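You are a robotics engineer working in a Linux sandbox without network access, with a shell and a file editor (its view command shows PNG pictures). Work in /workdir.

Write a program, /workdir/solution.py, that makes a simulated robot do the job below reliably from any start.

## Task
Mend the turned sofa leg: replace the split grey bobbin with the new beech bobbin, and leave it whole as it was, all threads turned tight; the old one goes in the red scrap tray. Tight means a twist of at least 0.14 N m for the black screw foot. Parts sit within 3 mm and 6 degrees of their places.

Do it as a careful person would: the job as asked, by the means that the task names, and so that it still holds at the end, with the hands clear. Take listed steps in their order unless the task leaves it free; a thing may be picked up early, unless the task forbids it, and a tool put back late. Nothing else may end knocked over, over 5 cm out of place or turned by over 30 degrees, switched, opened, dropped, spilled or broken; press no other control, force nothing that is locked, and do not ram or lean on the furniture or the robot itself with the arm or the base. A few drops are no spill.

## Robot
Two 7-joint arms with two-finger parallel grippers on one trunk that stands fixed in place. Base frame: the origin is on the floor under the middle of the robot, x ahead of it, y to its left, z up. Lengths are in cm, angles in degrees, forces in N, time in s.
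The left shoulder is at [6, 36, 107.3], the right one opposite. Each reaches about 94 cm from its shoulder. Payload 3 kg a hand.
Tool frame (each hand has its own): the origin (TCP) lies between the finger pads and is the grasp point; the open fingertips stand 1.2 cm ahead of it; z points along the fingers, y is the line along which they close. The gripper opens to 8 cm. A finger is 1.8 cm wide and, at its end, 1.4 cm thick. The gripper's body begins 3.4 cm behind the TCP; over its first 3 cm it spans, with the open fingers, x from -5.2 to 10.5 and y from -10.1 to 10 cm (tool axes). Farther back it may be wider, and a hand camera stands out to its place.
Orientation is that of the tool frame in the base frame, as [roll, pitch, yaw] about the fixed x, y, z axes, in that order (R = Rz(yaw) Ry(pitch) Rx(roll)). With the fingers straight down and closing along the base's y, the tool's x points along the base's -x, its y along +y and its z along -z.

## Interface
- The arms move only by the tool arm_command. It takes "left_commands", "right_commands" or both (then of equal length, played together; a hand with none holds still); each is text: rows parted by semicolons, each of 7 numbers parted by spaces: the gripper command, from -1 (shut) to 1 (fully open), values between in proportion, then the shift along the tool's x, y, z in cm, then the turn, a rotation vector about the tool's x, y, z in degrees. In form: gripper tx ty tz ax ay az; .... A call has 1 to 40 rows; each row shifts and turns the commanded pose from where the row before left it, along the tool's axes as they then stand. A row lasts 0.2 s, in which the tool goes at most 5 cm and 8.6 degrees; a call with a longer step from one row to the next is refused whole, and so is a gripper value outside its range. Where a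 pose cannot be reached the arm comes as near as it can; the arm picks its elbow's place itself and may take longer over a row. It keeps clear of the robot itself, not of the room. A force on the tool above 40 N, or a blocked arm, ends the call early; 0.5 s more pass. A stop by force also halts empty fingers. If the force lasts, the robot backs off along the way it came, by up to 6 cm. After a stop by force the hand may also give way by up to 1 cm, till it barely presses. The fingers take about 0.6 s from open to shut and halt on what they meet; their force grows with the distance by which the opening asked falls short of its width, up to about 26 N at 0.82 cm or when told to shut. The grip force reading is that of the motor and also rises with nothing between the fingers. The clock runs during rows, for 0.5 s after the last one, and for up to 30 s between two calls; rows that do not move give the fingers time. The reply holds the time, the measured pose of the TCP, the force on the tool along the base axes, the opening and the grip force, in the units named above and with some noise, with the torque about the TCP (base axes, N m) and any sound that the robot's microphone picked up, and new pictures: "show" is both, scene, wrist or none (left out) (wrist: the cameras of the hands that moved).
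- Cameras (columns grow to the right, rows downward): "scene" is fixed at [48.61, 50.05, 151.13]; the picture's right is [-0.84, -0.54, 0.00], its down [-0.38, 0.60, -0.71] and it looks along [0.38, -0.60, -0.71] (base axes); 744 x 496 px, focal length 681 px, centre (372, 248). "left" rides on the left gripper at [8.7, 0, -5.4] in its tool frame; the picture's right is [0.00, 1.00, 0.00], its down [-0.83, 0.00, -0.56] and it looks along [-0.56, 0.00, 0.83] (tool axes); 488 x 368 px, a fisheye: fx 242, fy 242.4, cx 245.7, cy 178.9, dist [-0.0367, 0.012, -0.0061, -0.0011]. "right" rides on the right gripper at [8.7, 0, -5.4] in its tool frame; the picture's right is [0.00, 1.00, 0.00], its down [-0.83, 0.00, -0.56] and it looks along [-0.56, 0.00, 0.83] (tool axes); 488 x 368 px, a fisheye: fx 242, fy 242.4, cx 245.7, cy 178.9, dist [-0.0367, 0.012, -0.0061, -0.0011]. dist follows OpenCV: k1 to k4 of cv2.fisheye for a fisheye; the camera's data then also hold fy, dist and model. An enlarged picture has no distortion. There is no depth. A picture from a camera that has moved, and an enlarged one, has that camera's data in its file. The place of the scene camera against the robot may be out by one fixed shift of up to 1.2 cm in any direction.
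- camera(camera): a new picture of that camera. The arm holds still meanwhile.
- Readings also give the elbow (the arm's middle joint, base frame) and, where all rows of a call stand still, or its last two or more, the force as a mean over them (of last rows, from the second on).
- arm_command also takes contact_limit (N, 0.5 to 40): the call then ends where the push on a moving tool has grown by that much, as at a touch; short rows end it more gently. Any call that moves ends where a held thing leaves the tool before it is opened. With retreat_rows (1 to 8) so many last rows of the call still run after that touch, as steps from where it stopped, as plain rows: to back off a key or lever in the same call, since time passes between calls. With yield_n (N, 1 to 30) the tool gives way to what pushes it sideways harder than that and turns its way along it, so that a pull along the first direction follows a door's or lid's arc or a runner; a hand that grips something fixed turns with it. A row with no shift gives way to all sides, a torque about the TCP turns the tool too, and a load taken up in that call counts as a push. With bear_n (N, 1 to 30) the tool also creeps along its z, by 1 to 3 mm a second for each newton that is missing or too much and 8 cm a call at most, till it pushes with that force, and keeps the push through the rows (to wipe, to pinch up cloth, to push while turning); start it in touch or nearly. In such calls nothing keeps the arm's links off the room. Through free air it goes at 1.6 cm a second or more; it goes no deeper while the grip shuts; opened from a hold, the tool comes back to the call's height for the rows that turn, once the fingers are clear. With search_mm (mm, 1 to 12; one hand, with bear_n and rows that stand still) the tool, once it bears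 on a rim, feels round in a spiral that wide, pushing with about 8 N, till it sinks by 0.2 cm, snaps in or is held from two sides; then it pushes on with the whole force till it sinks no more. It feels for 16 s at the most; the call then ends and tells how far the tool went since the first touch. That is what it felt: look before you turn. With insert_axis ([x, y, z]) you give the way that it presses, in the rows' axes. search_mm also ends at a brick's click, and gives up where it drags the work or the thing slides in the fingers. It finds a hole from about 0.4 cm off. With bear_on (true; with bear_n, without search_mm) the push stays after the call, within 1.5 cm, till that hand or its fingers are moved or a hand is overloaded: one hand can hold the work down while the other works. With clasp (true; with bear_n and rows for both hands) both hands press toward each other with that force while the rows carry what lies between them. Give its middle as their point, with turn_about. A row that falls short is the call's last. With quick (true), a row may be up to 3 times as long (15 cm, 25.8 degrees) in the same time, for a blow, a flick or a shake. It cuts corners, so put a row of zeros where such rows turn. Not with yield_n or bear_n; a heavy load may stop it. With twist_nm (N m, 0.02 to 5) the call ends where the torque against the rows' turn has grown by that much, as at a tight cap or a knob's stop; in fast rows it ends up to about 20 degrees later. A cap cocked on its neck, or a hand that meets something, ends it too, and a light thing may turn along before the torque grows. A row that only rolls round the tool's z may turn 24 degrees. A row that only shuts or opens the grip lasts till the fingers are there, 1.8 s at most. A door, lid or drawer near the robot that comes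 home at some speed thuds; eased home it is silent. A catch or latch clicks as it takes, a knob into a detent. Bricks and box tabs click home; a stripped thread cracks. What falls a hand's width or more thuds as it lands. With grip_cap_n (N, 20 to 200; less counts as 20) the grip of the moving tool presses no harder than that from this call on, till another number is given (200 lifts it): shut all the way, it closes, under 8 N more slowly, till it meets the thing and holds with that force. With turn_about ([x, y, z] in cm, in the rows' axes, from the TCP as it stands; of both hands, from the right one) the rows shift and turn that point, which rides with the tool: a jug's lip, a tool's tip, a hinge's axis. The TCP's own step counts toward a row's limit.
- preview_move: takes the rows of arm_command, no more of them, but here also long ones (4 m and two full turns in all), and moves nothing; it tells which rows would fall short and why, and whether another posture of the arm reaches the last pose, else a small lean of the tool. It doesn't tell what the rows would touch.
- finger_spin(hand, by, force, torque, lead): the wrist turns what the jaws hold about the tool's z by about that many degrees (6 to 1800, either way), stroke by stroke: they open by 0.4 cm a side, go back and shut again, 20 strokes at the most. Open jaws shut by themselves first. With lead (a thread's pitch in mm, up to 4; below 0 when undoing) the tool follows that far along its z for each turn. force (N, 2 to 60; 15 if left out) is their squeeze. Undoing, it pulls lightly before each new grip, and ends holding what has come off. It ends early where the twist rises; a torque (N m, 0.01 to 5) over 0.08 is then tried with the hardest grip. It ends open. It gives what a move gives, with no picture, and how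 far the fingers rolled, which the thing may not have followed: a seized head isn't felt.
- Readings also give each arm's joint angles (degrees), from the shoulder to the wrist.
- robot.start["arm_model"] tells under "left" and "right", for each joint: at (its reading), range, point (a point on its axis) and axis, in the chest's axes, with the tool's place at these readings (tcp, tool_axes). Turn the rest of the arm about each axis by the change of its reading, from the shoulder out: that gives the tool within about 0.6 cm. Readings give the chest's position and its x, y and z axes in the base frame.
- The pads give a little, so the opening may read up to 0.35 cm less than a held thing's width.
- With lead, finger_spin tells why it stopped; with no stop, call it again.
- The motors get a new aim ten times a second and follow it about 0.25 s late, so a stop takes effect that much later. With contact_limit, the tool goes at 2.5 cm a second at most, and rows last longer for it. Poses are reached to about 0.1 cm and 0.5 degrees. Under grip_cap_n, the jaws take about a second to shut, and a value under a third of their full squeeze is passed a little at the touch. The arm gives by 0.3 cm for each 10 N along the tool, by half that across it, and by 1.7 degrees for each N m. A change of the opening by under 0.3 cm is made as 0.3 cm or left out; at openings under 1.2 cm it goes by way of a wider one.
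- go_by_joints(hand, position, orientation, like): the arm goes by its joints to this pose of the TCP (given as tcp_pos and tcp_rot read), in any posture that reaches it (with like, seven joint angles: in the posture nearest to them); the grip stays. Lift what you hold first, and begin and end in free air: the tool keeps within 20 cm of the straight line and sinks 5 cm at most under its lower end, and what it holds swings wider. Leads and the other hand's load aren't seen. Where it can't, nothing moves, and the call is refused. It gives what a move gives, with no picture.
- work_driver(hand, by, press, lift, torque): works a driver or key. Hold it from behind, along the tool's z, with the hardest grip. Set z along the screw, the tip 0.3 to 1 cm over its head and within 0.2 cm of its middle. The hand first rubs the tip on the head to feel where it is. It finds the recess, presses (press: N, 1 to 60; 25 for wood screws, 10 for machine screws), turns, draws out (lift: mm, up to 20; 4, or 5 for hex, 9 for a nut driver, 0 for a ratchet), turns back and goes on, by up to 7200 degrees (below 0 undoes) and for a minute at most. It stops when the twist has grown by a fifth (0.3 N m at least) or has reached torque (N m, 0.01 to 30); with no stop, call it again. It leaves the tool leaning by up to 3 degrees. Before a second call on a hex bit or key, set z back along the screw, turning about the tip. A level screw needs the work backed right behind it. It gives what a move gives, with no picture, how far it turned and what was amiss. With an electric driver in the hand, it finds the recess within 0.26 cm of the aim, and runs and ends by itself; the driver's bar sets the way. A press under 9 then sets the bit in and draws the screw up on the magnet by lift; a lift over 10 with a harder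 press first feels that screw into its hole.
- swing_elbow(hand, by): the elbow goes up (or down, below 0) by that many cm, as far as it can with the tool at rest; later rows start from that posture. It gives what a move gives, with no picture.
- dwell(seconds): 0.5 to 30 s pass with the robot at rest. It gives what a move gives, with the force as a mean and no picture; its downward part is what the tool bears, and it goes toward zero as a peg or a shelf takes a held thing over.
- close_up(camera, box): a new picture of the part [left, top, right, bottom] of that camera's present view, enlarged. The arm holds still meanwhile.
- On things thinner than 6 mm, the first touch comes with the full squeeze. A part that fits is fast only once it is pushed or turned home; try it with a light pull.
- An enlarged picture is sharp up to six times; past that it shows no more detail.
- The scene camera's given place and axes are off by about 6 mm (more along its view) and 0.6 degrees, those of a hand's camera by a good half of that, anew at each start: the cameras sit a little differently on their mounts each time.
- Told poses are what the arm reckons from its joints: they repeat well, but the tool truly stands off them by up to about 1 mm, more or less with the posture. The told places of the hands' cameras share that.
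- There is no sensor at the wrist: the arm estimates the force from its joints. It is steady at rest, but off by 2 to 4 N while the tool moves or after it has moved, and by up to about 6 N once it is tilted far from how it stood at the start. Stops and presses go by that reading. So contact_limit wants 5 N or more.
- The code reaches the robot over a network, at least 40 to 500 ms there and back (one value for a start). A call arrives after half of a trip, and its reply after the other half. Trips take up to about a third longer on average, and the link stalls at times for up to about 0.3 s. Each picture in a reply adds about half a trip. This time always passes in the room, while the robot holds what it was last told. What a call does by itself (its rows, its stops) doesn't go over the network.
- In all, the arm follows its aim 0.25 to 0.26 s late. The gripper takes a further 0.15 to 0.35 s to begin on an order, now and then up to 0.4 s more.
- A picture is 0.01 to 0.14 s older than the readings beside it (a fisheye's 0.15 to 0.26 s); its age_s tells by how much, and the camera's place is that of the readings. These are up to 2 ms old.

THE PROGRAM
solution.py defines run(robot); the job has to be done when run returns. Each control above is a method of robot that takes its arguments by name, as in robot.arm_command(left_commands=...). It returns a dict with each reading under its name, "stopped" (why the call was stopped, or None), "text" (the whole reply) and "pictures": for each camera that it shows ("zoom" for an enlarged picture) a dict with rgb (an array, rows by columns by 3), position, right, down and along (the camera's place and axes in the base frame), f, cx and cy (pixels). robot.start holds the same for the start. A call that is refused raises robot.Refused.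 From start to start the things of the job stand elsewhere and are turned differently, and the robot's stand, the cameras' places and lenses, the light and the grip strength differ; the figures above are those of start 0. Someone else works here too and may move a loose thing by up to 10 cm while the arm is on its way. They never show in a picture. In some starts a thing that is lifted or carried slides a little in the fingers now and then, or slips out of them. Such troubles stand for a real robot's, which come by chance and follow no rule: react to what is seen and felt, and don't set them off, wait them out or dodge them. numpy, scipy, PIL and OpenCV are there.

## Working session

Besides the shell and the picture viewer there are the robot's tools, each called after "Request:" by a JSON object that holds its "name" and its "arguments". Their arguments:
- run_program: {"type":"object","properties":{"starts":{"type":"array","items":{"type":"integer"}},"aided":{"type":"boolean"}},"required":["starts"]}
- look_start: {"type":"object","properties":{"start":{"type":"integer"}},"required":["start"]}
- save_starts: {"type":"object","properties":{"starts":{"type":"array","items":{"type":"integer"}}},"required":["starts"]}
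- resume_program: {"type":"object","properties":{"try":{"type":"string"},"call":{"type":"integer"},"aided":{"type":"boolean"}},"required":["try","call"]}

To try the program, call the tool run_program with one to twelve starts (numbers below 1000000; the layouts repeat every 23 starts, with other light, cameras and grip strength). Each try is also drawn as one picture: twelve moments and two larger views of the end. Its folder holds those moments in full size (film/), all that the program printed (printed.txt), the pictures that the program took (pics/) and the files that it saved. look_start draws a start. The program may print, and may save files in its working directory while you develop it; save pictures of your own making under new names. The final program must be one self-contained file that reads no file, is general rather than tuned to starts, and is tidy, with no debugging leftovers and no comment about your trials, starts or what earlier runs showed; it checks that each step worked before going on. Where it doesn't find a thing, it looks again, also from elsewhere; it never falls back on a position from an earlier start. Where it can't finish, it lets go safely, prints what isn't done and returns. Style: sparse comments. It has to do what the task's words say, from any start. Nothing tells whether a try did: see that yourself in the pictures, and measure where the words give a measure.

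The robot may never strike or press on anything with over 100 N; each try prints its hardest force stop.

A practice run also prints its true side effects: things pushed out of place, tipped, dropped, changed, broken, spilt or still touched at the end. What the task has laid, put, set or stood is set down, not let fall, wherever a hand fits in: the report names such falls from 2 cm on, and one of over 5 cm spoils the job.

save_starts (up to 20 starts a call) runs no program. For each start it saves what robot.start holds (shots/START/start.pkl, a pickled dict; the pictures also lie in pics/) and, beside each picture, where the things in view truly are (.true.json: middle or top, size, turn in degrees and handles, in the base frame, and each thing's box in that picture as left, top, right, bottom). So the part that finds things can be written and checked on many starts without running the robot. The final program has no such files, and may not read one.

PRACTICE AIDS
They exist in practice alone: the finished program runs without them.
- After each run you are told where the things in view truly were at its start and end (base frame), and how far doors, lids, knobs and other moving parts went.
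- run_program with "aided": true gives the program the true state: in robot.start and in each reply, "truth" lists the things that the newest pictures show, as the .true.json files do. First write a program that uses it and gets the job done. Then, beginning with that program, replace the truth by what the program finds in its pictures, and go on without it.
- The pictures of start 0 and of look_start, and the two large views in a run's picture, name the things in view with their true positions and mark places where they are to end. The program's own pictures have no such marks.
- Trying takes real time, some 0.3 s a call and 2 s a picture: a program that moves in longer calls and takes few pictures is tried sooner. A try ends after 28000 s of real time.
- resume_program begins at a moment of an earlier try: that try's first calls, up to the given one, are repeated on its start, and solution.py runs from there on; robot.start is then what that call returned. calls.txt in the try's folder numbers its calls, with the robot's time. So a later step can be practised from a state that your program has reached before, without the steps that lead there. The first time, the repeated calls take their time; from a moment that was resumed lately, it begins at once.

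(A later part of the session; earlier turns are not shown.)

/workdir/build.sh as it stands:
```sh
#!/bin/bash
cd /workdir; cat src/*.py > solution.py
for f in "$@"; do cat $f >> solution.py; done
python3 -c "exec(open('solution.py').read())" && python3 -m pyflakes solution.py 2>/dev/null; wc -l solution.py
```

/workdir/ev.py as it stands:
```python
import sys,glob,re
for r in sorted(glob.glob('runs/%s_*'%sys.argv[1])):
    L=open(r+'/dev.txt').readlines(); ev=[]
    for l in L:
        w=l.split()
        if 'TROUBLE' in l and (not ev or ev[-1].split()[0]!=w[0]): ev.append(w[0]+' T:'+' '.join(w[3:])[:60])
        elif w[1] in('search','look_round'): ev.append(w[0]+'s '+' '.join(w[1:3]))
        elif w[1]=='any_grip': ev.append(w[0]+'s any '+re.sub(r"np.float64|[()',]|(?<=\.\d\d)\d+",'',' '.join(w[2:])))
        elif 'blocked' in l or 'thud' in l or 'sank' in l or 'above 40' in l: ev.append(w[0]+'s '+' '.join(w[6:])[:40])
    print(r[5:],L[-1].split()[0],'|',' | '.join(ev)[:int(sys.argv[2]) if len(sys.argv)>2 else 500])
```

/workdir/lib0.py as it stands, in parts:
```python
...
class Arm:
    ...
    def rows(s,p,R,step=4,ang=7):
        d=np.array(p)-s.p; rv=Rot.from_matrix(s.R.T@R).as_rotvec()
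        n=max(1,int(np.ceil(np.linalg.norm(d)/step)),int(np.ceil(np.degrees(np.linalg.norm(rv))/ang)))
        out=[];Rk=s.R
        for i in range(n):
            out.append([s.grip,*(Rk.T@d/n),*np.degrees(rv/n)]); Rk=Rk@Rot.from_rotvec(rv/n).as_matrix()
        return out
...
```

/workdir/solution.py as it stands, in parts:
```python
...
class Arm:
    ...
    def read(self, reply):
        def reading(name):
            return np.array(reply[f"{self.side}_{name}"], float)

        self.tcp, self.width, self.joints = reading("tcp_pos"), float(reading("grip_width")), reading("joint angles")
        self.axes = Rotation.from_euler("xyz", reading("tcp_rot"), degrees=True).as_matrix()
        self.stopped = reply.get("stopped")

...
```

Request:
{"name": "run_program", "arguments": {"starts": [300,301,302,303,304,305,306,307,308,309,310,311], "aided": true}}

```text
start 300: the program ran to its end; ended at 558 s after 307 calls; force stops 0; side effects: none; picture: runs/048_start300/film.png
truly, at the start (base frame, cm): new beech bobbin middle [67.2, 11.5, 74.2], turned -21.0 degrees; dark leg collar middle [76.5, 1.5, 77.8], turned -90.0 degrees; grey leg baluster middle [76.5, 1.5, 79.6], turned -90.0 degrees; white leg bead middle [76.5, 1.5, 81.5], turned -90.0 degrees; brass leg ferrule middle [76.5, 1.5, 82.6], turned -90.0 degrees; black screw foot middle [76.5, 1.5, 84.1], turned -90.0 degrees; split grey bobbin middle [76.5, 1.5, 76.0], turned -90.0 degrees; scrap tray top [71.0, -11.4, 73.4], turned -109.0 degrees; red scrap tray middle [71.0, -11.4, 74.4], turned -109.0 degrees; green velvet swatch middle [64.0, 28.8, 74.4], turned -90.0 degrees; teal corduroy swatch middle [62.0, 36.4, 74.4], turned -90.0 degrees; ribbed card rest middle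 [72.0, 32.6, 73.6], turned -90.0 degrees; red canvas swatch middle [78.0, 28.8, 74.4], turned -90.0 degrees
truly, at the end (base frame, cm): new beech bobbin middle [76.6, 1.5, 76.0], turned -31.0 degrees; dark leg collar middle [76.5, 1.5, 77.8], turned -89.0 degrees; grey leg baluster middle [76.5, 1.5, 79.6], turned -114.0 degrees; white leg bead middle [76.5, 1.5, 81.5], turned -96.0 degrees; brass leg ferrule middle [76.5, 1.5, 82.6], turned -89.0 degrees; black screw foot middle [76.5, 1.5, 84.1], turned 75.0 degrees; split grey bobbin middle [71.3, -11.5, 74.6], turned -90.0 degrees; scrap tray top [71.0, -11.4, 73.4], turned -109.0 degrees; brass post cap middle [60.0, 42.8, 73.6], turned -90.0 degrees; teal corduroy swatch middle [62.0, 36.4, 74.4], turned -90.0 degrees; brass post cap middle [60.0, 47.6, 73.6], turned -90.0 degrees; green velvet swatch middle [64.0, 28.8, 74.4], turned -90.0 degrees; pink linen swatch middle [63.3, 54.0, 74.4], turned -90.0 degrees
The leg is mended.
clock 558.0

start 301: the program ran to its end; ended at 641 s after 324 calls; force stops 0; side effects: none; picture: runs/048_start301/film.png
truly, at the start (base frame, cm): new beech bobbin middle [84.2, 0.9, 74.2], turned -111.0 degrees; dark leg collar middle [76.5, 1.5, 77.8], turned -90.0 degrees; grey leg baluster middle [76.5, 1.5, 79.6], turned -90.0 degrees; white leg bead middle [76.5, 1.5, 81.5], turned -90.0 degrees; brass leg ferrule middle [76.5, 1.5, 82.6], turned -90.0 degrees; black screw foot middle [76.5, 1.5, 84.1], turned -90.0 degrees; split grey bobbin middle [76.5, 1.5, 76.0], turned -90.0 degrees; scrap tray top [76.1, -12.2, 73.4], turned -77.0 degrees; red scrap tray middle [76.1, -12.2, 74.4], turned -77.0 degrees; green velvet swatch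 middle [64.0, 28.8, 74.4], turned -90.0 degrees; teal corduroy swatch middle [62.0, 36.4, 74.4], turned -90.0 degrees; ribbed card rest middle [72.0, 32.6, 73.6], turned -90.0 degrees; brass post cap middle [60.0, 42.8, 73.6], turned -90.0 degrees; red canvas swatch middle [78.0, 28.8, 74.4], turned -90.0 degrees
truly, at the end (base frame, cm): new beech bobbin middle [76.5, 1.5, 76.0], turned -116.0 degrees; dark leg collar middle [76.5, 1.5, 77.8], turned -82.0 degrees; grey leg baluster middle [76.5, 1.5, 79.6], turned -88.0 degrees; white leg bead middle [76.5, 1.5, 81.5], turned -89.0 degrees; brass leg ferrule middle [76.5, 1.5, 82.6], turned -89.0 degrees; black screw foot middle [76.5, 1.5, 84.1], turned 76.0 degrees; split grey bobbin middle [76.1, -12.2, 74.6], turned -147.0 degrees; scrap tray top [76.1, -12.2, 73.4], turned -77.0 degrees; brass post cap middle [60.0, 42.8, 73.6], turned -90.0 degrees; teal corduroy swatch middle [62.0, 36.4, 74.4], turned -90.0 degrees; brass post cap middle [60.0, 47.6, 73.6], turned -90.0 degrees; green velvet swatch middle [64.0, 28.8, 74.4], turned -90.0 degrees; pink linen swatch middle [63.3, 54.0, 74.4], turned -90.0 degrees
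The leg is mended.
clock 640.8

start 302: the program ran to its end; ended at 587 s after 337 calls; force stops 0; side effects: none; picture: runs/048_start302/film.png
truly, at the start (base frame, cm): new beech bobbin middle [83.8, 15.0, 74.2], turned -77.0 degrees; dark leg collar middle [76.5, 1.5, 77.8], turned -90.0 degrees; grey leg baluster middle [76.5, 1.5, 79.6], turned -90.0 degrees; white leg bead middle [76.5, 1.5, 81.5], turned -90.0 degrees; brass leg ferrule middle [76.5, 1.5, 82.6], turned -90.0 degrees; black screw foot middle [76.5, 1.5, 84.1], turned -90.0 degrees; split grey bobbin middle [76.5, 1.5, 76.0], turned -90.0 degrees; scrap tray top [76.2, -13.3, 73.4], turned -99.0 degrees; red scrap tray middle [76.2, -13.3, 74.4], turned -99.0 degrees; green velvet swatch middle [64.0, 28.8, 74.4], turned -90.0 degrees; teal corduroy swatch middle [62.0, 36.4, 74.4], turned -90.0 degrees; brass post cap middle [60.0, 42.8, 73.6], turned -90.0 degrees; brass post cap middle [60.0, 47.6, 73.6], turned -90.0 degrees
truly, at the end (base frame, cm): new beech bobbin middle [76.5, 1.5, 76.0], turned -112.0 degrees; dark leg collar middle [76.5, 1.5, 77.8], turned -90.0 degrees; grey leg baluster middle [76.5, 1.5, 79.6], turned -90.0 degrees; white leg bead middle [76.5, 1.5, 81.5], turned -89.0 degrees; brass leg ferrule middle [76.5, 1.5, 82.6], turned -89.0 degrees; black screw foot middle [76.5, 1.5, 84.1], turned 74.0 degrees; split grey bobbin middle [76.4, -13.3, 74.6], turned -81.0 degrees; scrap tray top [76.2, -13.3, 73.4], turned -99.0 degrees; brass post cap middle [60.0, 42.8, 73.6], turned -90.0 degrees; teal corduroy swatch middle [62.0, 36.4, 74.4], turned -90.0 degrees; brass post cap middle [60.0, 47.6, 73.6], turned -90.0 degrees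; green velvet swatch middle [64.0, 28.8, 74.4], turned -90.0 degrees; pink linen swatch middle [63.3, 54.0, 74.4], turned -90.0 degrees
The leg is mended.
clock 586.6

start 303: the program ran to its end; ended at 567 s after 325 calls; force stops 0; side effects: none; picture: runs/048_start303/film.png
truly, at the start (base frame, cm): new beech bobbin middle [65.0, -10.0, 74.2], turned 124.0 degrees; dark leg collar middle [76.5, 1.5, 77.8], turned -90.0 degrees; grey leg baluster middle [76.5, 1.5, 79.6], turned -90.0 degrees; white leg bead middle [76.5, 1.5, 81.5], turned -90.0 degrees; brass leg ferrule middle [76.5, 1.5, 82.6], turned -90.0 degrees; black screw foot middle [76.5, 1.5, 84.1], turned -90.0 degrees; split grey bobbin middle [76.5, 1.5, 76.0], turned -90.0 degrees; scrap tray top [81.4, -12.3, 73.4], turned -92.0 degrees; green velvet swatch middle [64.0, 28.8, 74.4], turned -90.0 degrees; teal corduroy swatch middle [62.0, 36.4, 74.4], turned -90.0 degrees; brass post cap middle [60.0, 42.8, 73.6], turned -90.0 degrees; ribbed card rest middle [72.0, 32.6, 73.6], turned -90.0 degrees; brass post cap middle [60.0, 47.6, 73.6], turned -90.0 degrees
truly, at the end (base frame, cm): new beech bobbin middle [76.5, 1.5, 76.0], turned 138.0 degrees; dark leg collar middle [76.5, 1.5, 77.8], turned -89.0 degrees; grey leg baluster middle [76.5, 1.5, 79.6], turned -79.0 degrees; white leg bead middle [76.5, 1.5, 81.5], turned -81.0 degrees; brass leg ferrule middle [76.5, 1.5, 82.6], turned -90.0 degrees; black screw foot middle [76.5, 1.5, 84.1], turned 74.0 degrees; split grey bobbin middle [81.4, -12.1, 74.6], turned -166.0 degrees; scrap tray top [81.4, -12.3, 73.4], turned -92.0 degrees; brass post cap middle [60.0, 42.8, 73.6], turned -90.0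 degrees; teal corduroy swatch middle [62.0, 36.4, 74.4], turned -90.0 degrees; brass post cap middle [60.0, 47.6, 73.6], turned -90.0 degrees; green velvet swatch middle [64.0, 28.8, 74.4], turned -90.0 degrees; pink linen swatch middle [63.3, 54.0, 74.4], turned -90.0 degrees
The leg is mended.
clock 567.4

start 304: the program ran to its end; ended at 564 s after 326 calls; force stops 0; side effects: none; picture: runs/048_start304/film.png
truly, at the start (base frame, cm): new beech bobbin middle [63.9, -3.0, 74.2], turned 173.0 degrees; dark leg collar middle [76.5, -8.5, 77.8], turned -90.0 degrees; grey leg baluster middle [76.5, -8.5, 79.6], turned -90.0 degrees; white leg bead middle [76.5, -8.5, 81.5], turned -90.0 degrees; brass leg ferrule middle [76.5, -8.5, 82.6], turned -90.0 degrees; black screw foot middle [76.5, -8.5, 84.1], turned -90.0 degrees; split grey bobbin middle [76.5, -8.5, 76.0], turned -90.0 degrees; scrap tray top [64.8, -17.2, 73.4], turned -84.0 degrees; green velvet swatch middle [64.0, 18.8, 74.4], turned -90.0 degrees; teal corduroy swatch middle [62.0, 26.4, 74.4], turned -90.0 degrees; ribbed card rest middle [72.0, 22.6, 73.6], turned -90.0 degrees; red canvas swatch middle [78.0, 18.8, 74.4], turned -90.0 degrees; brass post cap middle [60.0, 32.8, 73.6], turned -90.0 degrees; blue twill swatch middle [78.2, 26.4, 74.4], turned -90.0 degrees; brass post cap middle [60.0, 37.6, 73.6], turned -90.0 degrees; sample book back board middle [74.2, 35.2, 76.0], turned -90.0 degrees
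truly, at the end (base frame, cm): new beech bobbin middle [76.5, -8.5, 76.0], turned -171.0 degrees; dark leg collar middle [76.5, -8.5, 77.8], turned -87.0 degrees; grey leg baluster middle [76.5, -8.4, 79.6], turned -87.0 degrees; white leg bead middle [76.5, -8.5, 81.5], turned -141.0 degrees; brass leg ferrule middle [76.5, -8.5, 82.6], turned -87.0 degrees; black screw foot middle [76.5, -8.5, 84.1], turned 69.0 degrees; split grey bobbin middle [64.7, -17.4, 74.6], turned -113.0 degrees; scrap tray top [64.8, -17.2, 73.4], turned -84.0 degrees; brass post cap middle [60.0, 37.6, 73.6], turned -90.0 degrees; brass post cap middle [60.0, 32.8, 73.6], turned -90.0 degrees; pink linen swatch middle [63.3, 44.0, 74.4], turned -90.0 degrees; teal corduroy swatch middle [62.0, 26.4, 74.4], turned -90.0 degrees; green velvet swatch middle [64.0, 18.8, 74.4], turned -90.0 degrees
The leg is mended.
clock 564.1

start 305: the program ran to its end; ended at 595 s after 335 calls; force stops 0; side effects: none; picture: runs/048_start305/film.png
truly, at the start (base frame, cm): new beech bobbin middle [81.9, 18.1, 74.2], turned -26.0 degrees; dark leg collar middle [76.5, 1.5, 77.8], turned -90.0 degrees; grey leg baluster middle [76.5, 1.5, 79.6], turned -90.0 degrees; white leg bead middle [76.5, 1.5, 81.5], turned -90.0 degrees; brass leg ferrule middle [76.5, 1.5, 82.6], turned -90.0 degrees; black screw foot middle [76.5, 1.5, 84.1], turned -90.0 degrees; split grey bobbin middle [76.5, 1.5, 76.0], turned -90.0 degrees; scrap tray top [79.2, -11.6, 73.4], turned -118.0 degrees; green velvet swatch middle [64.0, 28.8, 74.4], turned -90.0 degrees; teal corduroy swatch middle [62.0, 36.4, 74.4], turned -90.0 degrees; brass post cap middle [60.0, 42.8, 73.6], turned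 -90.0 degrees; ribbed card rest middle [72.0, 32.6, 73.6], turned -90.0 degrees; red canvas swatch middle [78.0, 28.8, 74.4], turned -90.0 degrees; brass post cap middle [60.0, 47.6, 73.6], turned -90.0 degrees; red scrap tray middle [79.2, -11.6, 74.4], turned -118.0 degrees
truly, at the end (base frame, cm): new beech bobbin middle [76.5, 1.5, 76.0], turned -70.0 degrees; dark leg collar middle [76.5, 1.5, 77.8], turned -83.0 degrees; grey leg baluster middle [76.5, 1.5, 79.6], turned -89.0 degrees; white leg bead middle [76.5, 1.5, 81.5], turned -90.0 degrees; brass leg ferrule middle [76.5, 1.5, 82.6], turned -89.0 degrees; black screw foot middle [76.5, 1.5, 84.1], turned 76.0 degrees; split grey bobbin middle [79.2, -11.6, 74.6], turned -87.0 degrees; scrap tray top [79.2, -11.6, 73.4], turned -118.0 degrees; brass post cap middle [60.0, 42.8, 73.6], turned -90.0 degrees; teal corduroy swatch middle [62.0, 36.4, 74.4], turned -90.0 degrees; brass post cap middle [60.0, 47.6, 73.6], turned -90.0 degrees; green velvet swatch middle [64.0, 28.8, 74.4], turned -90.0 degrees; pink linen swatch middle [63.3, 54.0, 74.4], turned -90.0 degrees
The leg is mended.
clock 594.7

start 306: the program ran to its end; ended at 634 s after 358 calls; force stops 0; side effects: none; picture: runs/048_start306/film.png
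truly, at the start (base frame, cm): new beech bobbin middle [69.9, 12.0, 74.2], turned -89.0 degrees; dark leg collar middle [76.5, 1.5, 77.8], turned -90.0 degrees; grey leg baluster middle [76.5, 1.5, 79.6], turned -90.0 degrees; white leg bead middle [76.5, 1.5, 81.5], turned -90.0 degrees; brass leg ferrule middle [76.5, 1.5, 82.6], turned -90.0 degrees; black screw foot middle [76.5, 1.5, 84.1], turned -90.0 degrees; split grey bobbin middle [76.5, 1.5, 76.0], turned -90.0 degrees; scrap tray top [80.0, -9.9, 73.4], turned -74.0 degrees; green velvet swatch middle [64.0, 28.8, 74.4], turned -90.0 degrees; teal corduroy swatch middle [62.0, 36.4, 74.4], turned -90.0 degrees; brass post cap middle [60.0, 42.8, 73.6], turned -90.0 degrees; ribbed card rest middle [72.0, 32.6, 73.6], turned -90.0 degrees; red canvas swatch middle [78.0, 28.8, 74.4], turned -90.0 degrees; brass post cap middle [60.0, 47.6, 73.6], turned -90.0 degrees
truly, at the end (base frame, cm): new beech bobbin middle [76.5, 1.5, 76.0], turned -77.0 degrees; dark leg collar middle [76.5, 1.5, 77.8], turned -89.0 degrees; grey leg baluster middle [76.5, 1.5, 79.6], turned -88.0 degrees; white leg bead middle [76.5, 1.5, 81.5], turned -78.0 degrees; brass leg ferrule middle [76.5, 1.5, 82.6], turned -89.0 degrees; black screw foot middle [76.5, 1.5, 84.1], turned 70.0 degrees; split grey bobbin middle [80.1, -10.2, 74.6], turned -142.0 degrees; scrap tray top [80.0, -9.9, 73.4], turned -74.0 degrees; brass post cap middle [60.0, 42.8, 73.6], turned -90.0 degrees; teal corduroy swatch middle [62.0, 36.4, 74.4], turned -90.0 degrees; brass post cap middle [60.0, 47.6, 73.6], turned -90.0 degrees; green velvet swatch middle [64.0, 28.8, 74.4], turned -90.0 degrees; pink linen swatch middle [63.3, 54.0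, 74.4], turned -90.0 degrees
While trying to put on the bead: the bead slipped out of the fingers
The leg is mended.
clock 633.7

start 307: the program ran to its end; ended at 571 s after 321 calls; force stops 0; side effects: none; picture: runs/048_start307/film.png
truly, at the start (base frame, cm): new beech bobbin middle [82.5, 11.5, 74.2], turned -134.0 degrees; dark leg collar middle [76.5, -3.5, 77.8], turned -90.0 degrees; grey leg baluster middle [76.5, -3.5, 79.6], turned -90.0 degrees; white leg bead middle [76.5, -3.5, 81.5], turned -90.0 degrees; brass leg ferrule middle [76.5, -3.5, 82.6], turned -90.0 degrees; black screw foot middle [76.5, -3.5, 84.1], turned -90.0 degrees; split grey bobbin middle [76.5, -3.5, 76.0], turned -90.0 degrees; scrap tray top [75.4, -15.1, 73.4], turned -83.0 degrees; teal corduroy swatch middle [62.0, 31.4, 74.4], turned -90.0 degrees; green velvet swatch middle [64.0, 23.8, 74.4], turned -90.0 degrees; brass post cap middle [60.0, 37.8, 73.6], turned -90.0 degrees; ribbed card rest middle [72.0, 27.6, 73.6], turned -90.0 degrees; blue twill swatch middle [78.2, 31.4, 74.4], turned -90.0 degrees; red canvas swatch middle [78.0, 23.8, 74.4], turned -90.0 degrees; brass post cap middle [60.0, 42.6, 73.6], turned -90.0 degrees; sample book back board middle [74.2, 40.2, 76.0], turned -90.0 degrees
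truly, at the end (base frame, cm): new beech bobbin middle [76.5, -3.5, 76.0], turned -145.0 degrees; dark leg collar middle [76.5, -3.5, 77.8], turned -85.0 degrees; grey leg baluster middle [76.5, -3.5, 79.6], turned -85.0 degrees; white leg bead middle [76.5, -3.5, 81.5], turned -84.0 degrees; brass leg ferrule middle [76.5, -3.5, 82.6], turned -89.0 degrees; black screw foot middle [76.5, -3.5, 84.1], turned 73.0 degrees; split grey bobbin middle [75.5, -15.2, 74.6], turned -61.0 degrees; scrap tray top [75.4, -15.1, 73.4], turned -83.0 degrees; brass post cap middle [60.0, 37.8, 73.6], turned -90.0 degrees; brass post cap middle [60.0, 42.6, 73.6], turned -90.0 degrees; teal corduroy swatch middle [62.0, 31.4, 74.4], turned -90.0 degrees; pink linen swatch middle [63.3, 49.0, 74.4], turned -90.0 degrees; green velvet swatch middle [64.0, 23.8, 74.4], turned -90.0 degrees
The leg is mended.
clock 571.3

start 308: the program ran to its end; ended at 721 s after 358 calls; force stops 0; side effects: none; picture: runs/048_start308/film.png
truly, at the start (base frame, cm): new beech bobbin middle [81.5, 11.6, 74.2], turned 159.0 degrees; dark leg collar middle [76.5, 1.5, 77.8], turned -90.0 degrees; grey leg baluster middle [76.5, 1.5, 79.6], turned -90.0 degrees; white leg bead middle [76.5, 1.5, 81.5], turned -90.0 degrees; brass leg ferrule middle [76.5, 1.5, 82.6], turned -90.0 degrees; black screw foot middle [76.5, 1.5, 84.1], turned -90.0 degrees; split grey bobbin middle [76.5, 1.5, 76.0], turned -90.0 degrees; scrap tray top [75.2, -12.1, 73.4], turned -106.0 degrees; green velvet swatch middle [64.0, 28.8, 74.4], turned -90.0 degrees; teal corduroy swatch middle [62.0, 36.4, 74.4], turned -90.0 degrees; ribbed card rest middle [72.0, 32.6, 73.6], turned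 -90.0 degrees; brass post cap middle [60.0, 42.8, 73.6], turned -90.0 degrees; red canvas swatch middle [78.0, 28.8, 74.4], turned -90.0 degrees; blue twill swatch middle [78.2, 36.4, 74.4], turned -90.0 degrees; brass post cap middle [60.0, 47.6, 73.6], turned -90.0 degrees; sample book back board middle [74.2, 45.2, 76.0], turned -90.0 degrees
truly, at the end (base frame, cm): new beech bobbin middle [76.5, 1.5, 76.0], turned 72.0 degrees; dark leg collar middle [76.5, 1.5, 77.8], turned -89.0 degrees; grey leg baluster middle [76.5, 1.5, 79.6], turned -88.0 degrees; white leg bead middle [76.5, 1.5, 81.5], turned -90.0 degrees; brass leg ferrule middle [76.5, 1.5, 82.6], turned -89.0 degrees; black screw foot middle [76.5, 1.5, 84.1], turned 2.0 degrees; split grey bobbin middle [75.3, -12.1, 74.6], turned -87.0 degrees; scrap tray top [75.1, -12.1, 73.4], turned -106.0 degrees; brass post cap middle [60.0, 42.8, 73.6], turned -90.0 degrees; teal corduroy swatch middle [62.0, 36.4, 74.4], turned -90.0 degrees; brass post cap middle [60.0, 47.6, 73.6], turned -90.0 degrees; green velvet swatch middle [64.0, 28.8, 74.4], turned -90.0 degrees; pink linen swatch middle [63.3, 54.0, 74.4], turned -90.0 degrees
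The leg is mended.
clock 721.3

start 309: the program ran to its end; ended at 647 s after 324 calls; force stops 0; side effects: none; picture: runs/048_start309/film.png
truly, at the start (base frame, cm): new beech bobbin middle [81.3, 15.1, 74.2], turned 48.0 degrees; dark leg collar middle [76.5, 1.5, 77.8], turned -90.0 degrees; grey leg baluster middle [76.5, 1.5, 79.6], turned -90.0 degrees; white leg bead middle [76.5, 1.5, 81.5], turned -90.0 degrees; brass leg ferrule middle [76.5, 1.5, 82.6], turned -90.0 degrees; black screw foot middle [76.5, 1.5, 84.1], turned -90.0 degrees; split grey bobbin middle [76.5, 1.5, 76.0], turned -90.0 degrees; scrap tray top [72.4, -11.8, 73.4], turned -62.0 degrees; green velvet swatch middle [64.0, 28.8, 74.4], turned -90.0 degrees; teal corduroy swatch middle [62.0, 36.4, 74.4], turned -90.0 degrees; ribbed card rest middle [72.0, 32.6, 73.6], turned -90.0 degrees; red canvas swatch middle [78.0, 28.8, 74.4], turned -90.0 degrees; brass post cap middle [60.0, 42.8, 73.6], turned -90.0 degrees; blue twill swatch middle [78.2, 36.4, 74.4], turned -90.0 degrees; red scrap tray middle [72.4, -11.8, 74.4], turned -62.0 degrees; brass post cap middle [60.0, 47.6, 73.6], turned -90.0 degrees
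truly, at the end (base frame, cm): new beech bobbin middle [76.5, 1.5, 76.0], turned 13.0 degrees; dark leg collar middle [76.5, 1.5, 77.8], turned -83.0 degrees; grey leg baluster middle [76.5, 1.5, 79.6], turned -89.0 degrees; white leg bead middle [76.5, 1.5, 81.5], turned -90.0 degrees; brass leg ferrule middle [76.5, 1.5, 82.6], turned -89.0 degrees; black screw foot middle [76.5, 1.5, 84.1], turned 73.0 degrees; split grey bobbin middle [72.3, -11.9, 74.6], turned -133.0 degrees; scrap tray top [72.4, -11.8, 73.4], turned -62.0 degrees; brass post cap middle [60.0, 42.8, 73.6], turned -90.0 degrees; teal corduroy swatch middle [62.0, 36.4, 74.4], turned -90.0 degrees; brass post cap middle [60.0, 47.6, 73.6], turned -90.0 degrees; green velvet swatch middle [64.0, 28.8, 74.4], turned -90.0 degrees; pink linen swatch middle [63.3, 54.0, 74.4], turned -90.0 degrees
The leg is mended.
clock 647.2

start 310: the program ran to its end; ended at 647 s after 302 calls; force stops 0; side effects: none; picture: runs/048_start310/film.png
truly, at the start (base frame, cm): new beech bobbin middle [68.3, 19.4, 74.2], turned 52.0 degrees; dark leg collar middle [76.5, 1.5, 77.8], turned -90.0 degrees; grey leg baluster middle [76.5, 1.5, 79.6], turned -90.0 degrees; white leg bead middle [76.5, 1.5, 81.5], turned -90.0 degrees; brass leg ferrule middle [76.5, 1.5, 82.6], turned -90.0 degrees; black screw foot middle [76.5, 1.5, 84.1], turned -90.0 degrees; split grey bobbin middle [76.5, 1.5, 76.0], turned -90.0 degrees; scrap tray top [73.2, -12.4, 73.4], turned -79.0 degrees; green velvet swatch middle [64.0, 28.8, 74.4], turned -90.0 degrees; red scrap tray middle [73.2, -12.4, 74.4], turned -79.0 degrees; teal corduroy swatch middle [62.0, 36.4, 74.4], turned -90.0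 degrees; ribbed card rest middle [72.0, 32.6, 73.6], turned -90.0 degrees; brass post cap middle [60.0, 42.8, 73.6], turned -90.0 degrees; red canvas swatch middle [78.0, 28.8, 74.4], turned -90.0 degrees
truly, at the end (base frame, cm): new beech bobbin middle [76.5, 1.5, 76.0], turned 39.0 degrees; dark leg collar middle [76.5, 1.5, 77.8], turned -89.0 degrees; grey leg baluster middle [76.5, 1.5, 79.6], turned -89.0 degrees; white leg bead middle [76.5, 1.5, 81.5], turned -89.0 degrees; brass leg ferrule middle [76.5, 1.5, 82.6], turned -87.0 degrees; black screw foot middle [76.5, 1.5, 84.1], turned 76.0 degrees; split grey bobbin middle [73.0, -12.4, 74.6], turned -152.0 degrees; scrap tray top [73.2, -12.4, 73.4], turned -79.0 degrees; brass post cap middle [60.0, 42.8, 73.6], turned -90.0 degrees; teal corduroy swatch middle [62.0, 36.4, 74.4], turned -90.0 degrees; brass post cap middle [60.0, 47.6, 73.6], turned -90.0 degrees; green velvet swatch middle [64.0, 28.8, 74.4], turned -90.0 degrees; pink linen swatch middle [63.3, 54.0, 74.4], turned -90.0 degrees
The leg is mended.
clock 647.2

start 311: the program ran to its end; ended at 540 s after 302 calls; force stops 0; side effects: none; picture: runs/048_start311/film.png
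truly, at the start (base frame, cm): new beech bobbin middle [64.1, 9.9, 74.2], turned 23.0 degrees; dark leg collar middle [76.5, 1.5, 77.8], turned -90.0 degrees; grey leg baluster middle [76.5, 1.5, 79.6], turned -90.0 degrees; white leg bead middle [76.5, 1.5, 81.5], turned -90.0 degrees; brass leg ferrule middle [76.5, 1.5, 82.6], turned -90.0 degrees; black screw foot middle [76.5, 1.5, 84.1], turned -90.0 degrees; split grey bobbin middle [76.5, 1.5, 76.0], turned -90.0 degrees; scrap tray top [79.0, -12.5, 73.4], turned -104.0 degrees; green velvet swatch middle [64.0, 28.8, 74.4], turned -90.0 degrees; teal corduroy swatch middle [62.0, 36.4, 74.4], turned -90.0 degrees; red scrap tray middle [79.0, -12.5, 74.4], turned -104.0 degrees; ribbed card rest middle [72.0, 32.6, 73.6], turned -90.0 degrees; red canvas swatch middle [78.0, 28.8, 74.4], turned -90.0 degrees; brass post cap middle [60.0, 42.8, 73.6], turned -90.0 degrees; blue twill swatch middle [78.2, 36.4, 74.4], turned -90.0 degrees
truly, at the end (base frame, cm): new beech bobbin middle [76.5, 1.5, 76.0], turned 13.0 degrees; dark leg collar middle [76.5, 1.5, 77.8], turned -82.0 degrees; grey leg baluster middle [76.5, 1.5, 79.6], turned -142.0 degrees; white leg bead middle [76.5, 1.5, 81.5], turned -79.0 degrees; brass leg ferrule middle [76.5, 1.5, 82.6], turned -88.0 degrees; black screw foot middle [76.5, 1.5, 84.1], turned 72.0 degrees; split grey bobbin middle [78.7, -12.6, 74.6], turned -87.0 degrees; scrap tray top [79.0, -12.5, 73.4], turned -104.0 degrees; brass post cap middle [60.0, 42.8, 73.6], turned -90.0 degrees; teal corduroy swatch middle [62.0, 36.4, 74.4], turned -90.0 degrees; brass post cap middle [60.0, 47.6, 73.6], turned -90.0 degrees; green velvet swatch middle [64.0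, 28.8, 74.4], turned -90.0 degrees; pink linen swatch middle [63.3, 54.0, 74.4], turned -90.0 degrees
The leg is mended.
clock 540.0
```

```bash
cd /workdir && python3 ev.py 048 | cut -c1-240; sed -n '/STATE.*foot table leg/,$p' runs/048_start308/dev.txt | cut -c1-170; grep -B3 -A12 TROUBLE runs/048_start306/dev.txt | cut -c1-170
```

```text
048_start300 553.0 | 
048_start301 635.6 | 275.9s any left bite 0.22 room 0.35 lean 23.0 8.45 | 326.7s search new
048_start302 580.1 | 
048_start303 562.7 | 367.5s search bead
048_start304 558.8 | 
048_start305 589.9 | 293.9s search new
048_start306 628.7 | 405.4 T:thread the bead slipped out of the fingers | 405.4s search bead | 476.1s search foot
048_start307 564.7 | 
048_start308 715.6 | 320.2s any left bite 0.70 room 1.20 lean 7.0 0.19
048_start309 641.3 | 
048_start310 639.4 | 
048_start311 534.9 | 
 586.2 STATE 302 foot table leg
 586.2 pick_up foot right call 302
 591.9   view 28 pick_up/look call 307
 591.9     sight_near foot [66.43  2.11 73.87] ax[-0.    0.01  1.  ] share 0.85 mis 0.09 err [ 0.03  0.01 -0.03] tilt 0 0.6s
 594.0 grasp foot [66.43  2.11 74.4 ] az32 t0 r0  right call 308
 599.4    -> None w 3.07 [66.48  2.03 78.66]
 599.4 STATE 311 foot hand leg
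 599.4 screw_on right call 311
 604.0   view 29 screw_on/check_hold call 315
 604.0     sight_in_hand foot [76.4   1.52 86.86] ax[-0.02  0.03  1.  ] share 0.96 mis 0.46 err [-0.    0.02 -0.04] tilt 1 1.2s
 613.3    call 321 arm_command stopped:  (right hand): the force on the tool changed by as much as  [76.49, 1.5, 85.42]
 616.0    call 323 arm_command stopped:  (right hand): the force on the tool changed by as much as  [76.5, 1.5, 85.42]
 620.3 comes_free right call 325
 622.7    -> False w 3.02 [76.55  1.47 85.32]
 624.1 tighten right call 328
 705.6    call 348 finger_spin stopped:  wrist rose to the torque asked for [76.37, 1.62, 84.61]
 715.6   view 30 tighten/height_on_rod call 355
 715.6     sight_on_axis foot [76.51  1.57 84.05] ax[0. 0. 1.] share 0.99 mis 0.17 err [ 0.01  0.07 -0.05] tilt 0 0.0s
 715.6 finish right call 355
 400.9 STATE 236 bead hand leg
 400.9 thread bead right call 236
 403.4    call 238 arm_command stopped:  (right hand): the held thing left the tool; the commanded  [65.23, -1.59, 82.9]
 405.4 TROUBLE in thread the bead slipped out of the fingers
 405.4 STATE 240 bead lost leg
 405.4 search bead right call 240
 407.3   view 22 search/height_on_rod call 242
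 407.3     sight_on_axis bead None true [62.7 -1.6 73.6] tilt 0 0.0s
 410.4   view 23 search/look_down/look call 245
 410.4     sight_anywhere bead [62.66 -1.66 73.36] ax[-0.03 -0.03  1.  ] share 0.78 mis 0.12 err [-0.04 -0.06 -0.24] tilt 0 4.9s
 417.7   view 24 search/examine/look_down/look call 247
 417.7     sight_closely bead [62.68 -1.64 73.5 ] ax[0.   0.01 1.  ] share 0.97 mis 0.15 err [-0.02 -0.04 -0.1 ] tilt 0 2.2s
 417.7 STATE 246 bead table leg
 417.7 pick_up bead right call 247
 423.2   view 25 pick_up/look call 250
 423.2     sight_near bead [62.68 -1.58 73.54] ax[-0.01 -0.    1.  ] share 0.97 mis 0.06 err [-0.02  0.02 -0.06] tilt 0 1.1s
```

View /workdir/runs/048_start308/film.png

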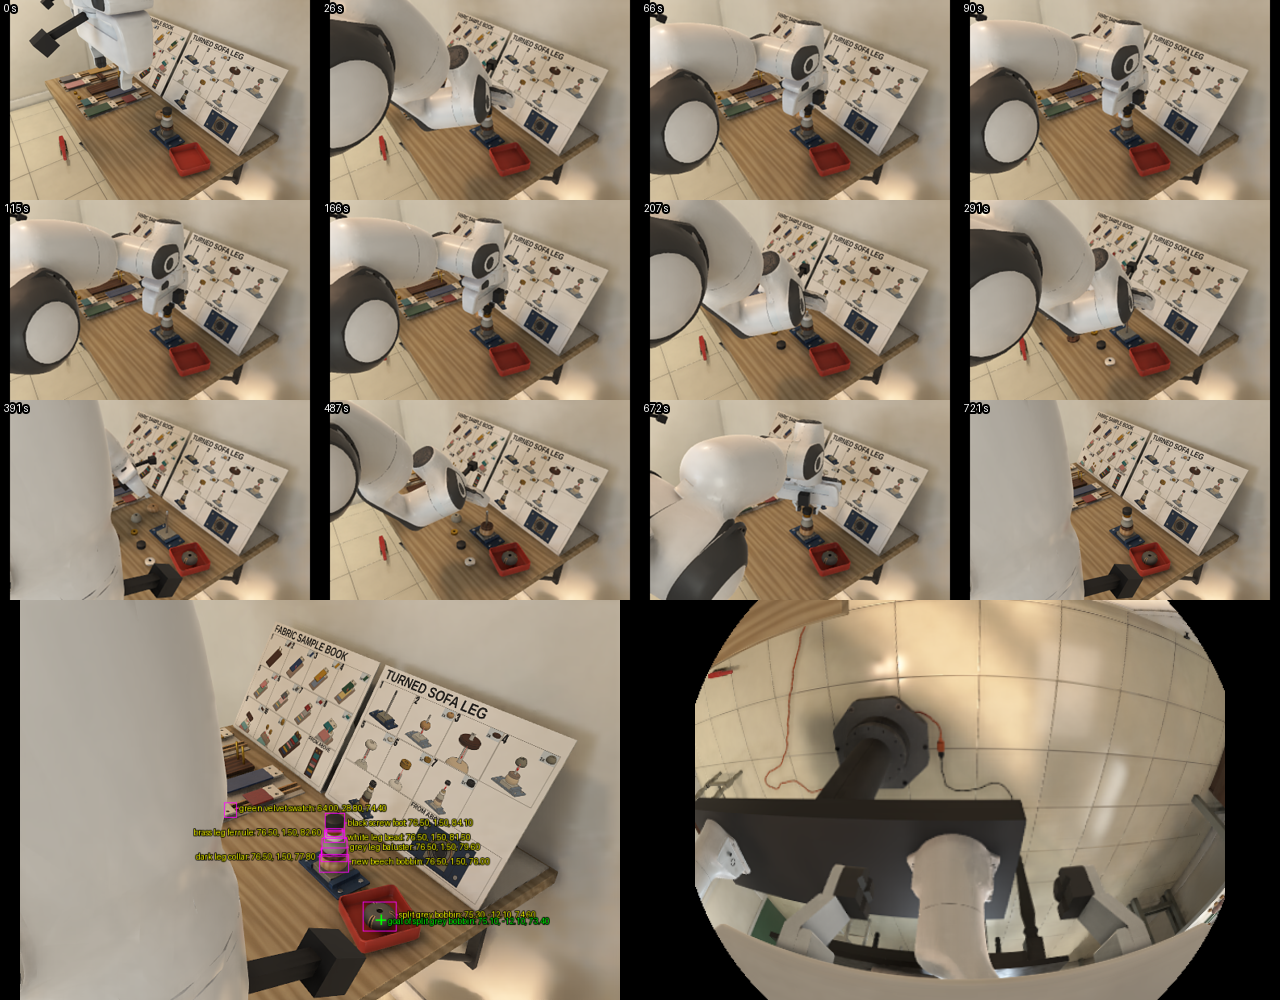

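```bash
cd /workdir && grep -n -E "finger_spin" runs/048_start308/calls.txt | cut -c1-200; sed -n '344,352p' runs/048_start308/calls.txt | cut -c1-160; cat > sc10.py <<'E'
def run(robot):
    def go(rows, **k):
        r = robot.arm_command(right_commands=rows, **k)
        print(rows[:30], r['stopped'], r['right_tcp_rot'], r['right_moment'], r['right_grip_width'], r['right_tcp_pos'])
        return r
    go('-1 0 0 0 0 0 0'); go('-1 0 0 0 0 0 0; -1 0 0 0 0 0 0; -1 0 0 0 0 0 0')
    for k in range(10):
        r = go('-1 0 0 0 0 0 1.5; -1 0 0 0 0 0 1.5; -1 0 0 0 0 0 0; -1 0 0 0 0 0 0; -1 0 0 0 0 0 0')
        print([t.get('turn') or t for t in robot.close_up(camera='right', box=[100, 100, 400, 360])['truth'] if 'foot' in t['name']])
        if abs(r['right_moment'][2]) > 0.35: break
E
cp sc10.py solution.py
```

```text
348:348 705.6 s finger_spin
344 681.9 s arm_command
345 683.1 s arm_command
346 688.4 s arm_command
347 692.3 s arm_command
348 705.6 s finger_spin
349 707.3 s arm_command
350 709.1 s arm_command
351 710.5 s swing_elbow
352 712.6 s arm_command
```

Request:
{"name": "resume_program", "arguments": {"try": "048_start308", "call": 348, "aided": true}}

```text
start 308: the program ran to its end; ended at 717 s after 10 calls; force stops 0; side effects: leg foot is still touched; picture: runs/049_start308/film.png
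truly, at the start (base frame, cm): new beech bobbin middle [81.5, 11.6, 74.2], turned 159.0 degrees; dark leg collar middle [76.5, 1.5, 77.8], turned -90.0 degrees; grey leg baluster middle [76.5, 1.5, 79.6], turned -90.0 degrees; white leg bead middle [76.5, 1.5, 81.5], turned -90.0 degrees; brass leg ferrule middle [76.5, 1.5, 82.6], turned -90.0 degrees; black screw foot middle [76.5, 1.5, 84.1], turned -90.0 degrees; split grey bobbin middle [76.5, 1.5, 76.0], turned -90.0 degrees; scrap tray top [75.2, -12.1, 73.4], turned -106.0 degrees; green velvet swatch middle [64.0, 28.8, 74.4], turned -90.0 degrees; teal corduroy swatch middle [62.0, 36.4, 74.4], turned -90.0 degrees; ribbed card rest middle [72.0, 32.6, 73.6], turned -90.0 degrees; brass post cap middle [60.0, 42.8, 73.6], turned -90.0 degrees; red canvas swatch middle [78.0, 28.8, 74.4], turned -90.0 degrees; blue twill swatch middle [78.2, 36.4, 74.4], turned -90.0 degrees; brass post cap middle [60.0, 47.6, 73.6], turned -90.0 degrees; sample book back board middle [74.2, 45.2, 76.0], turned -90.0 degrees
truly, at the end (base frame, cm): new beech bobbin middle [76.5, 1.5, 76.0], turned 72.0 degrees; dark leg collar middle [76.5, 1.5, 77.8], turned -89.0 degrees; grey leg baluster middle [76.5, 1.5, 79.6], turned -88.0 degrees; white leg bead middle [76.5, 1.5, 81.5], turned -90.0 degrees; brass leg ferrule middle [76.5, 1.5, 82.6], turned -89.0 degrees; black screw foot middle [76.5, 1.5, 84.1], turned 1.0 degrees; split grey bobbin middle [75.3, -12.1, 74.6], turned -87.0 degrees; scrap tray top [75.1, -12.1, 73.4], turned -106.0 degrees; red scrap tray middle [75.1, -12.1, 74.4], turned -106.0 degrees; sofa leg leaflet middle [99.2, 1.5, 86.3], turned -90.0 degrees; red canvas swatch middle [78.0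, 28.8, 74.4], turned -90.0 degrees; green velvet swatch middle [64.0, 28.8, 74.4], turned -90.0 degrees; ribbed card rest middle [72.0, 32.6, 73.6], turned -90.0 degrees; blue twill swatch middle [78.2, 36.4, 74.4], turned -90.0 degrees; brass post cap middle [60.0, 42.8, 73.6], turned -90.0 degrees; teal corduroy swatch middle [62.0, 36.4, 74.4], turned -90.0 degrees
-1 0 0 0 0 0 0 None [179.9, 0.2, -32.3] [-0.08, -0.14, -0.17] 3.07 [76.38, 1.62, 84.6]
-1 0 0 0 0 0 0; -1 0 0 0 0 0 0 None [179.9, 0.2, -32.4] [-0.08, -0.14, -0.21] 3.07 [76.38, 1.62, 84.6]
-1 0 0 0 0 0 1.5; -1 0 0 0 0 0 None [180.0, 0.2, -34.4] [-0.16, 0.08, 0.32] 3.05 [76.39, 1.62, 84.6]
[{'name': 'black screw foot', 'centre': [76.5, 1.5, 84.1], 'size': [3.2, 3.2, 1.8], 'yaw': 1.0, 'tilt': 0, 'foot_top_z': [83.2, 85.0]}]
-1 0 0 0 0 0 1.5; -1 0 0 0 0 0 None [180.0, 0.2, -37.2] [-0.13, -0.17, 0.35] 3.05 [76.37, 1.64, 84.6]
[{'name': 'black screw foot', 'centre': [76.5, 1.5, 84.1], 'size': [3.2, 3.2, 1.8], 'yaw': 1.0, 'tilt': 0, 'foot_top_z': [83.2, 85.0]}]
-1 0 0 0 0 0 1.5; -1 0 0 0 0 0 None [180.0, 0.3, -40.3] [-0.19, -0.01, 0.18] 3.07 [76.36, 1.67, 84.6]
[{'name': 'black screw foot', 'centre': [76.5, 1.5, 84.1], 'size': [3.2, 3.2, 1.8], 'yaw': 1.0, 'tilt': 0, 'foot_top_z': [83.2, 85.0]}]
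-1 0 0 0 0 0 1.5; -1 0 0 0 0 0 None [-180.0, 0.3, -42.9] [0.05, -0.08, 0.36] 3.07 [76.39, 1.65, 84.6]
[{'name': 'black screw foot', 'centre': [76.5, 1.5, 84.1], 'size': [3.2, 3.2, 1.8], 'yaw': 1.0, 'tilt': 0, 'foot_top_z': [83.2, 85.0]}]
```

```bash
cd /workdir && ./build.sh && grep -c -E "pickle|open\(|truth|_S\[" solution.py; python3 -c "import ast;ast.parse(open('solution.py').read())"; cp solution.py my/solution_candidate1.py
```

```text
1455 solution.py
0
```

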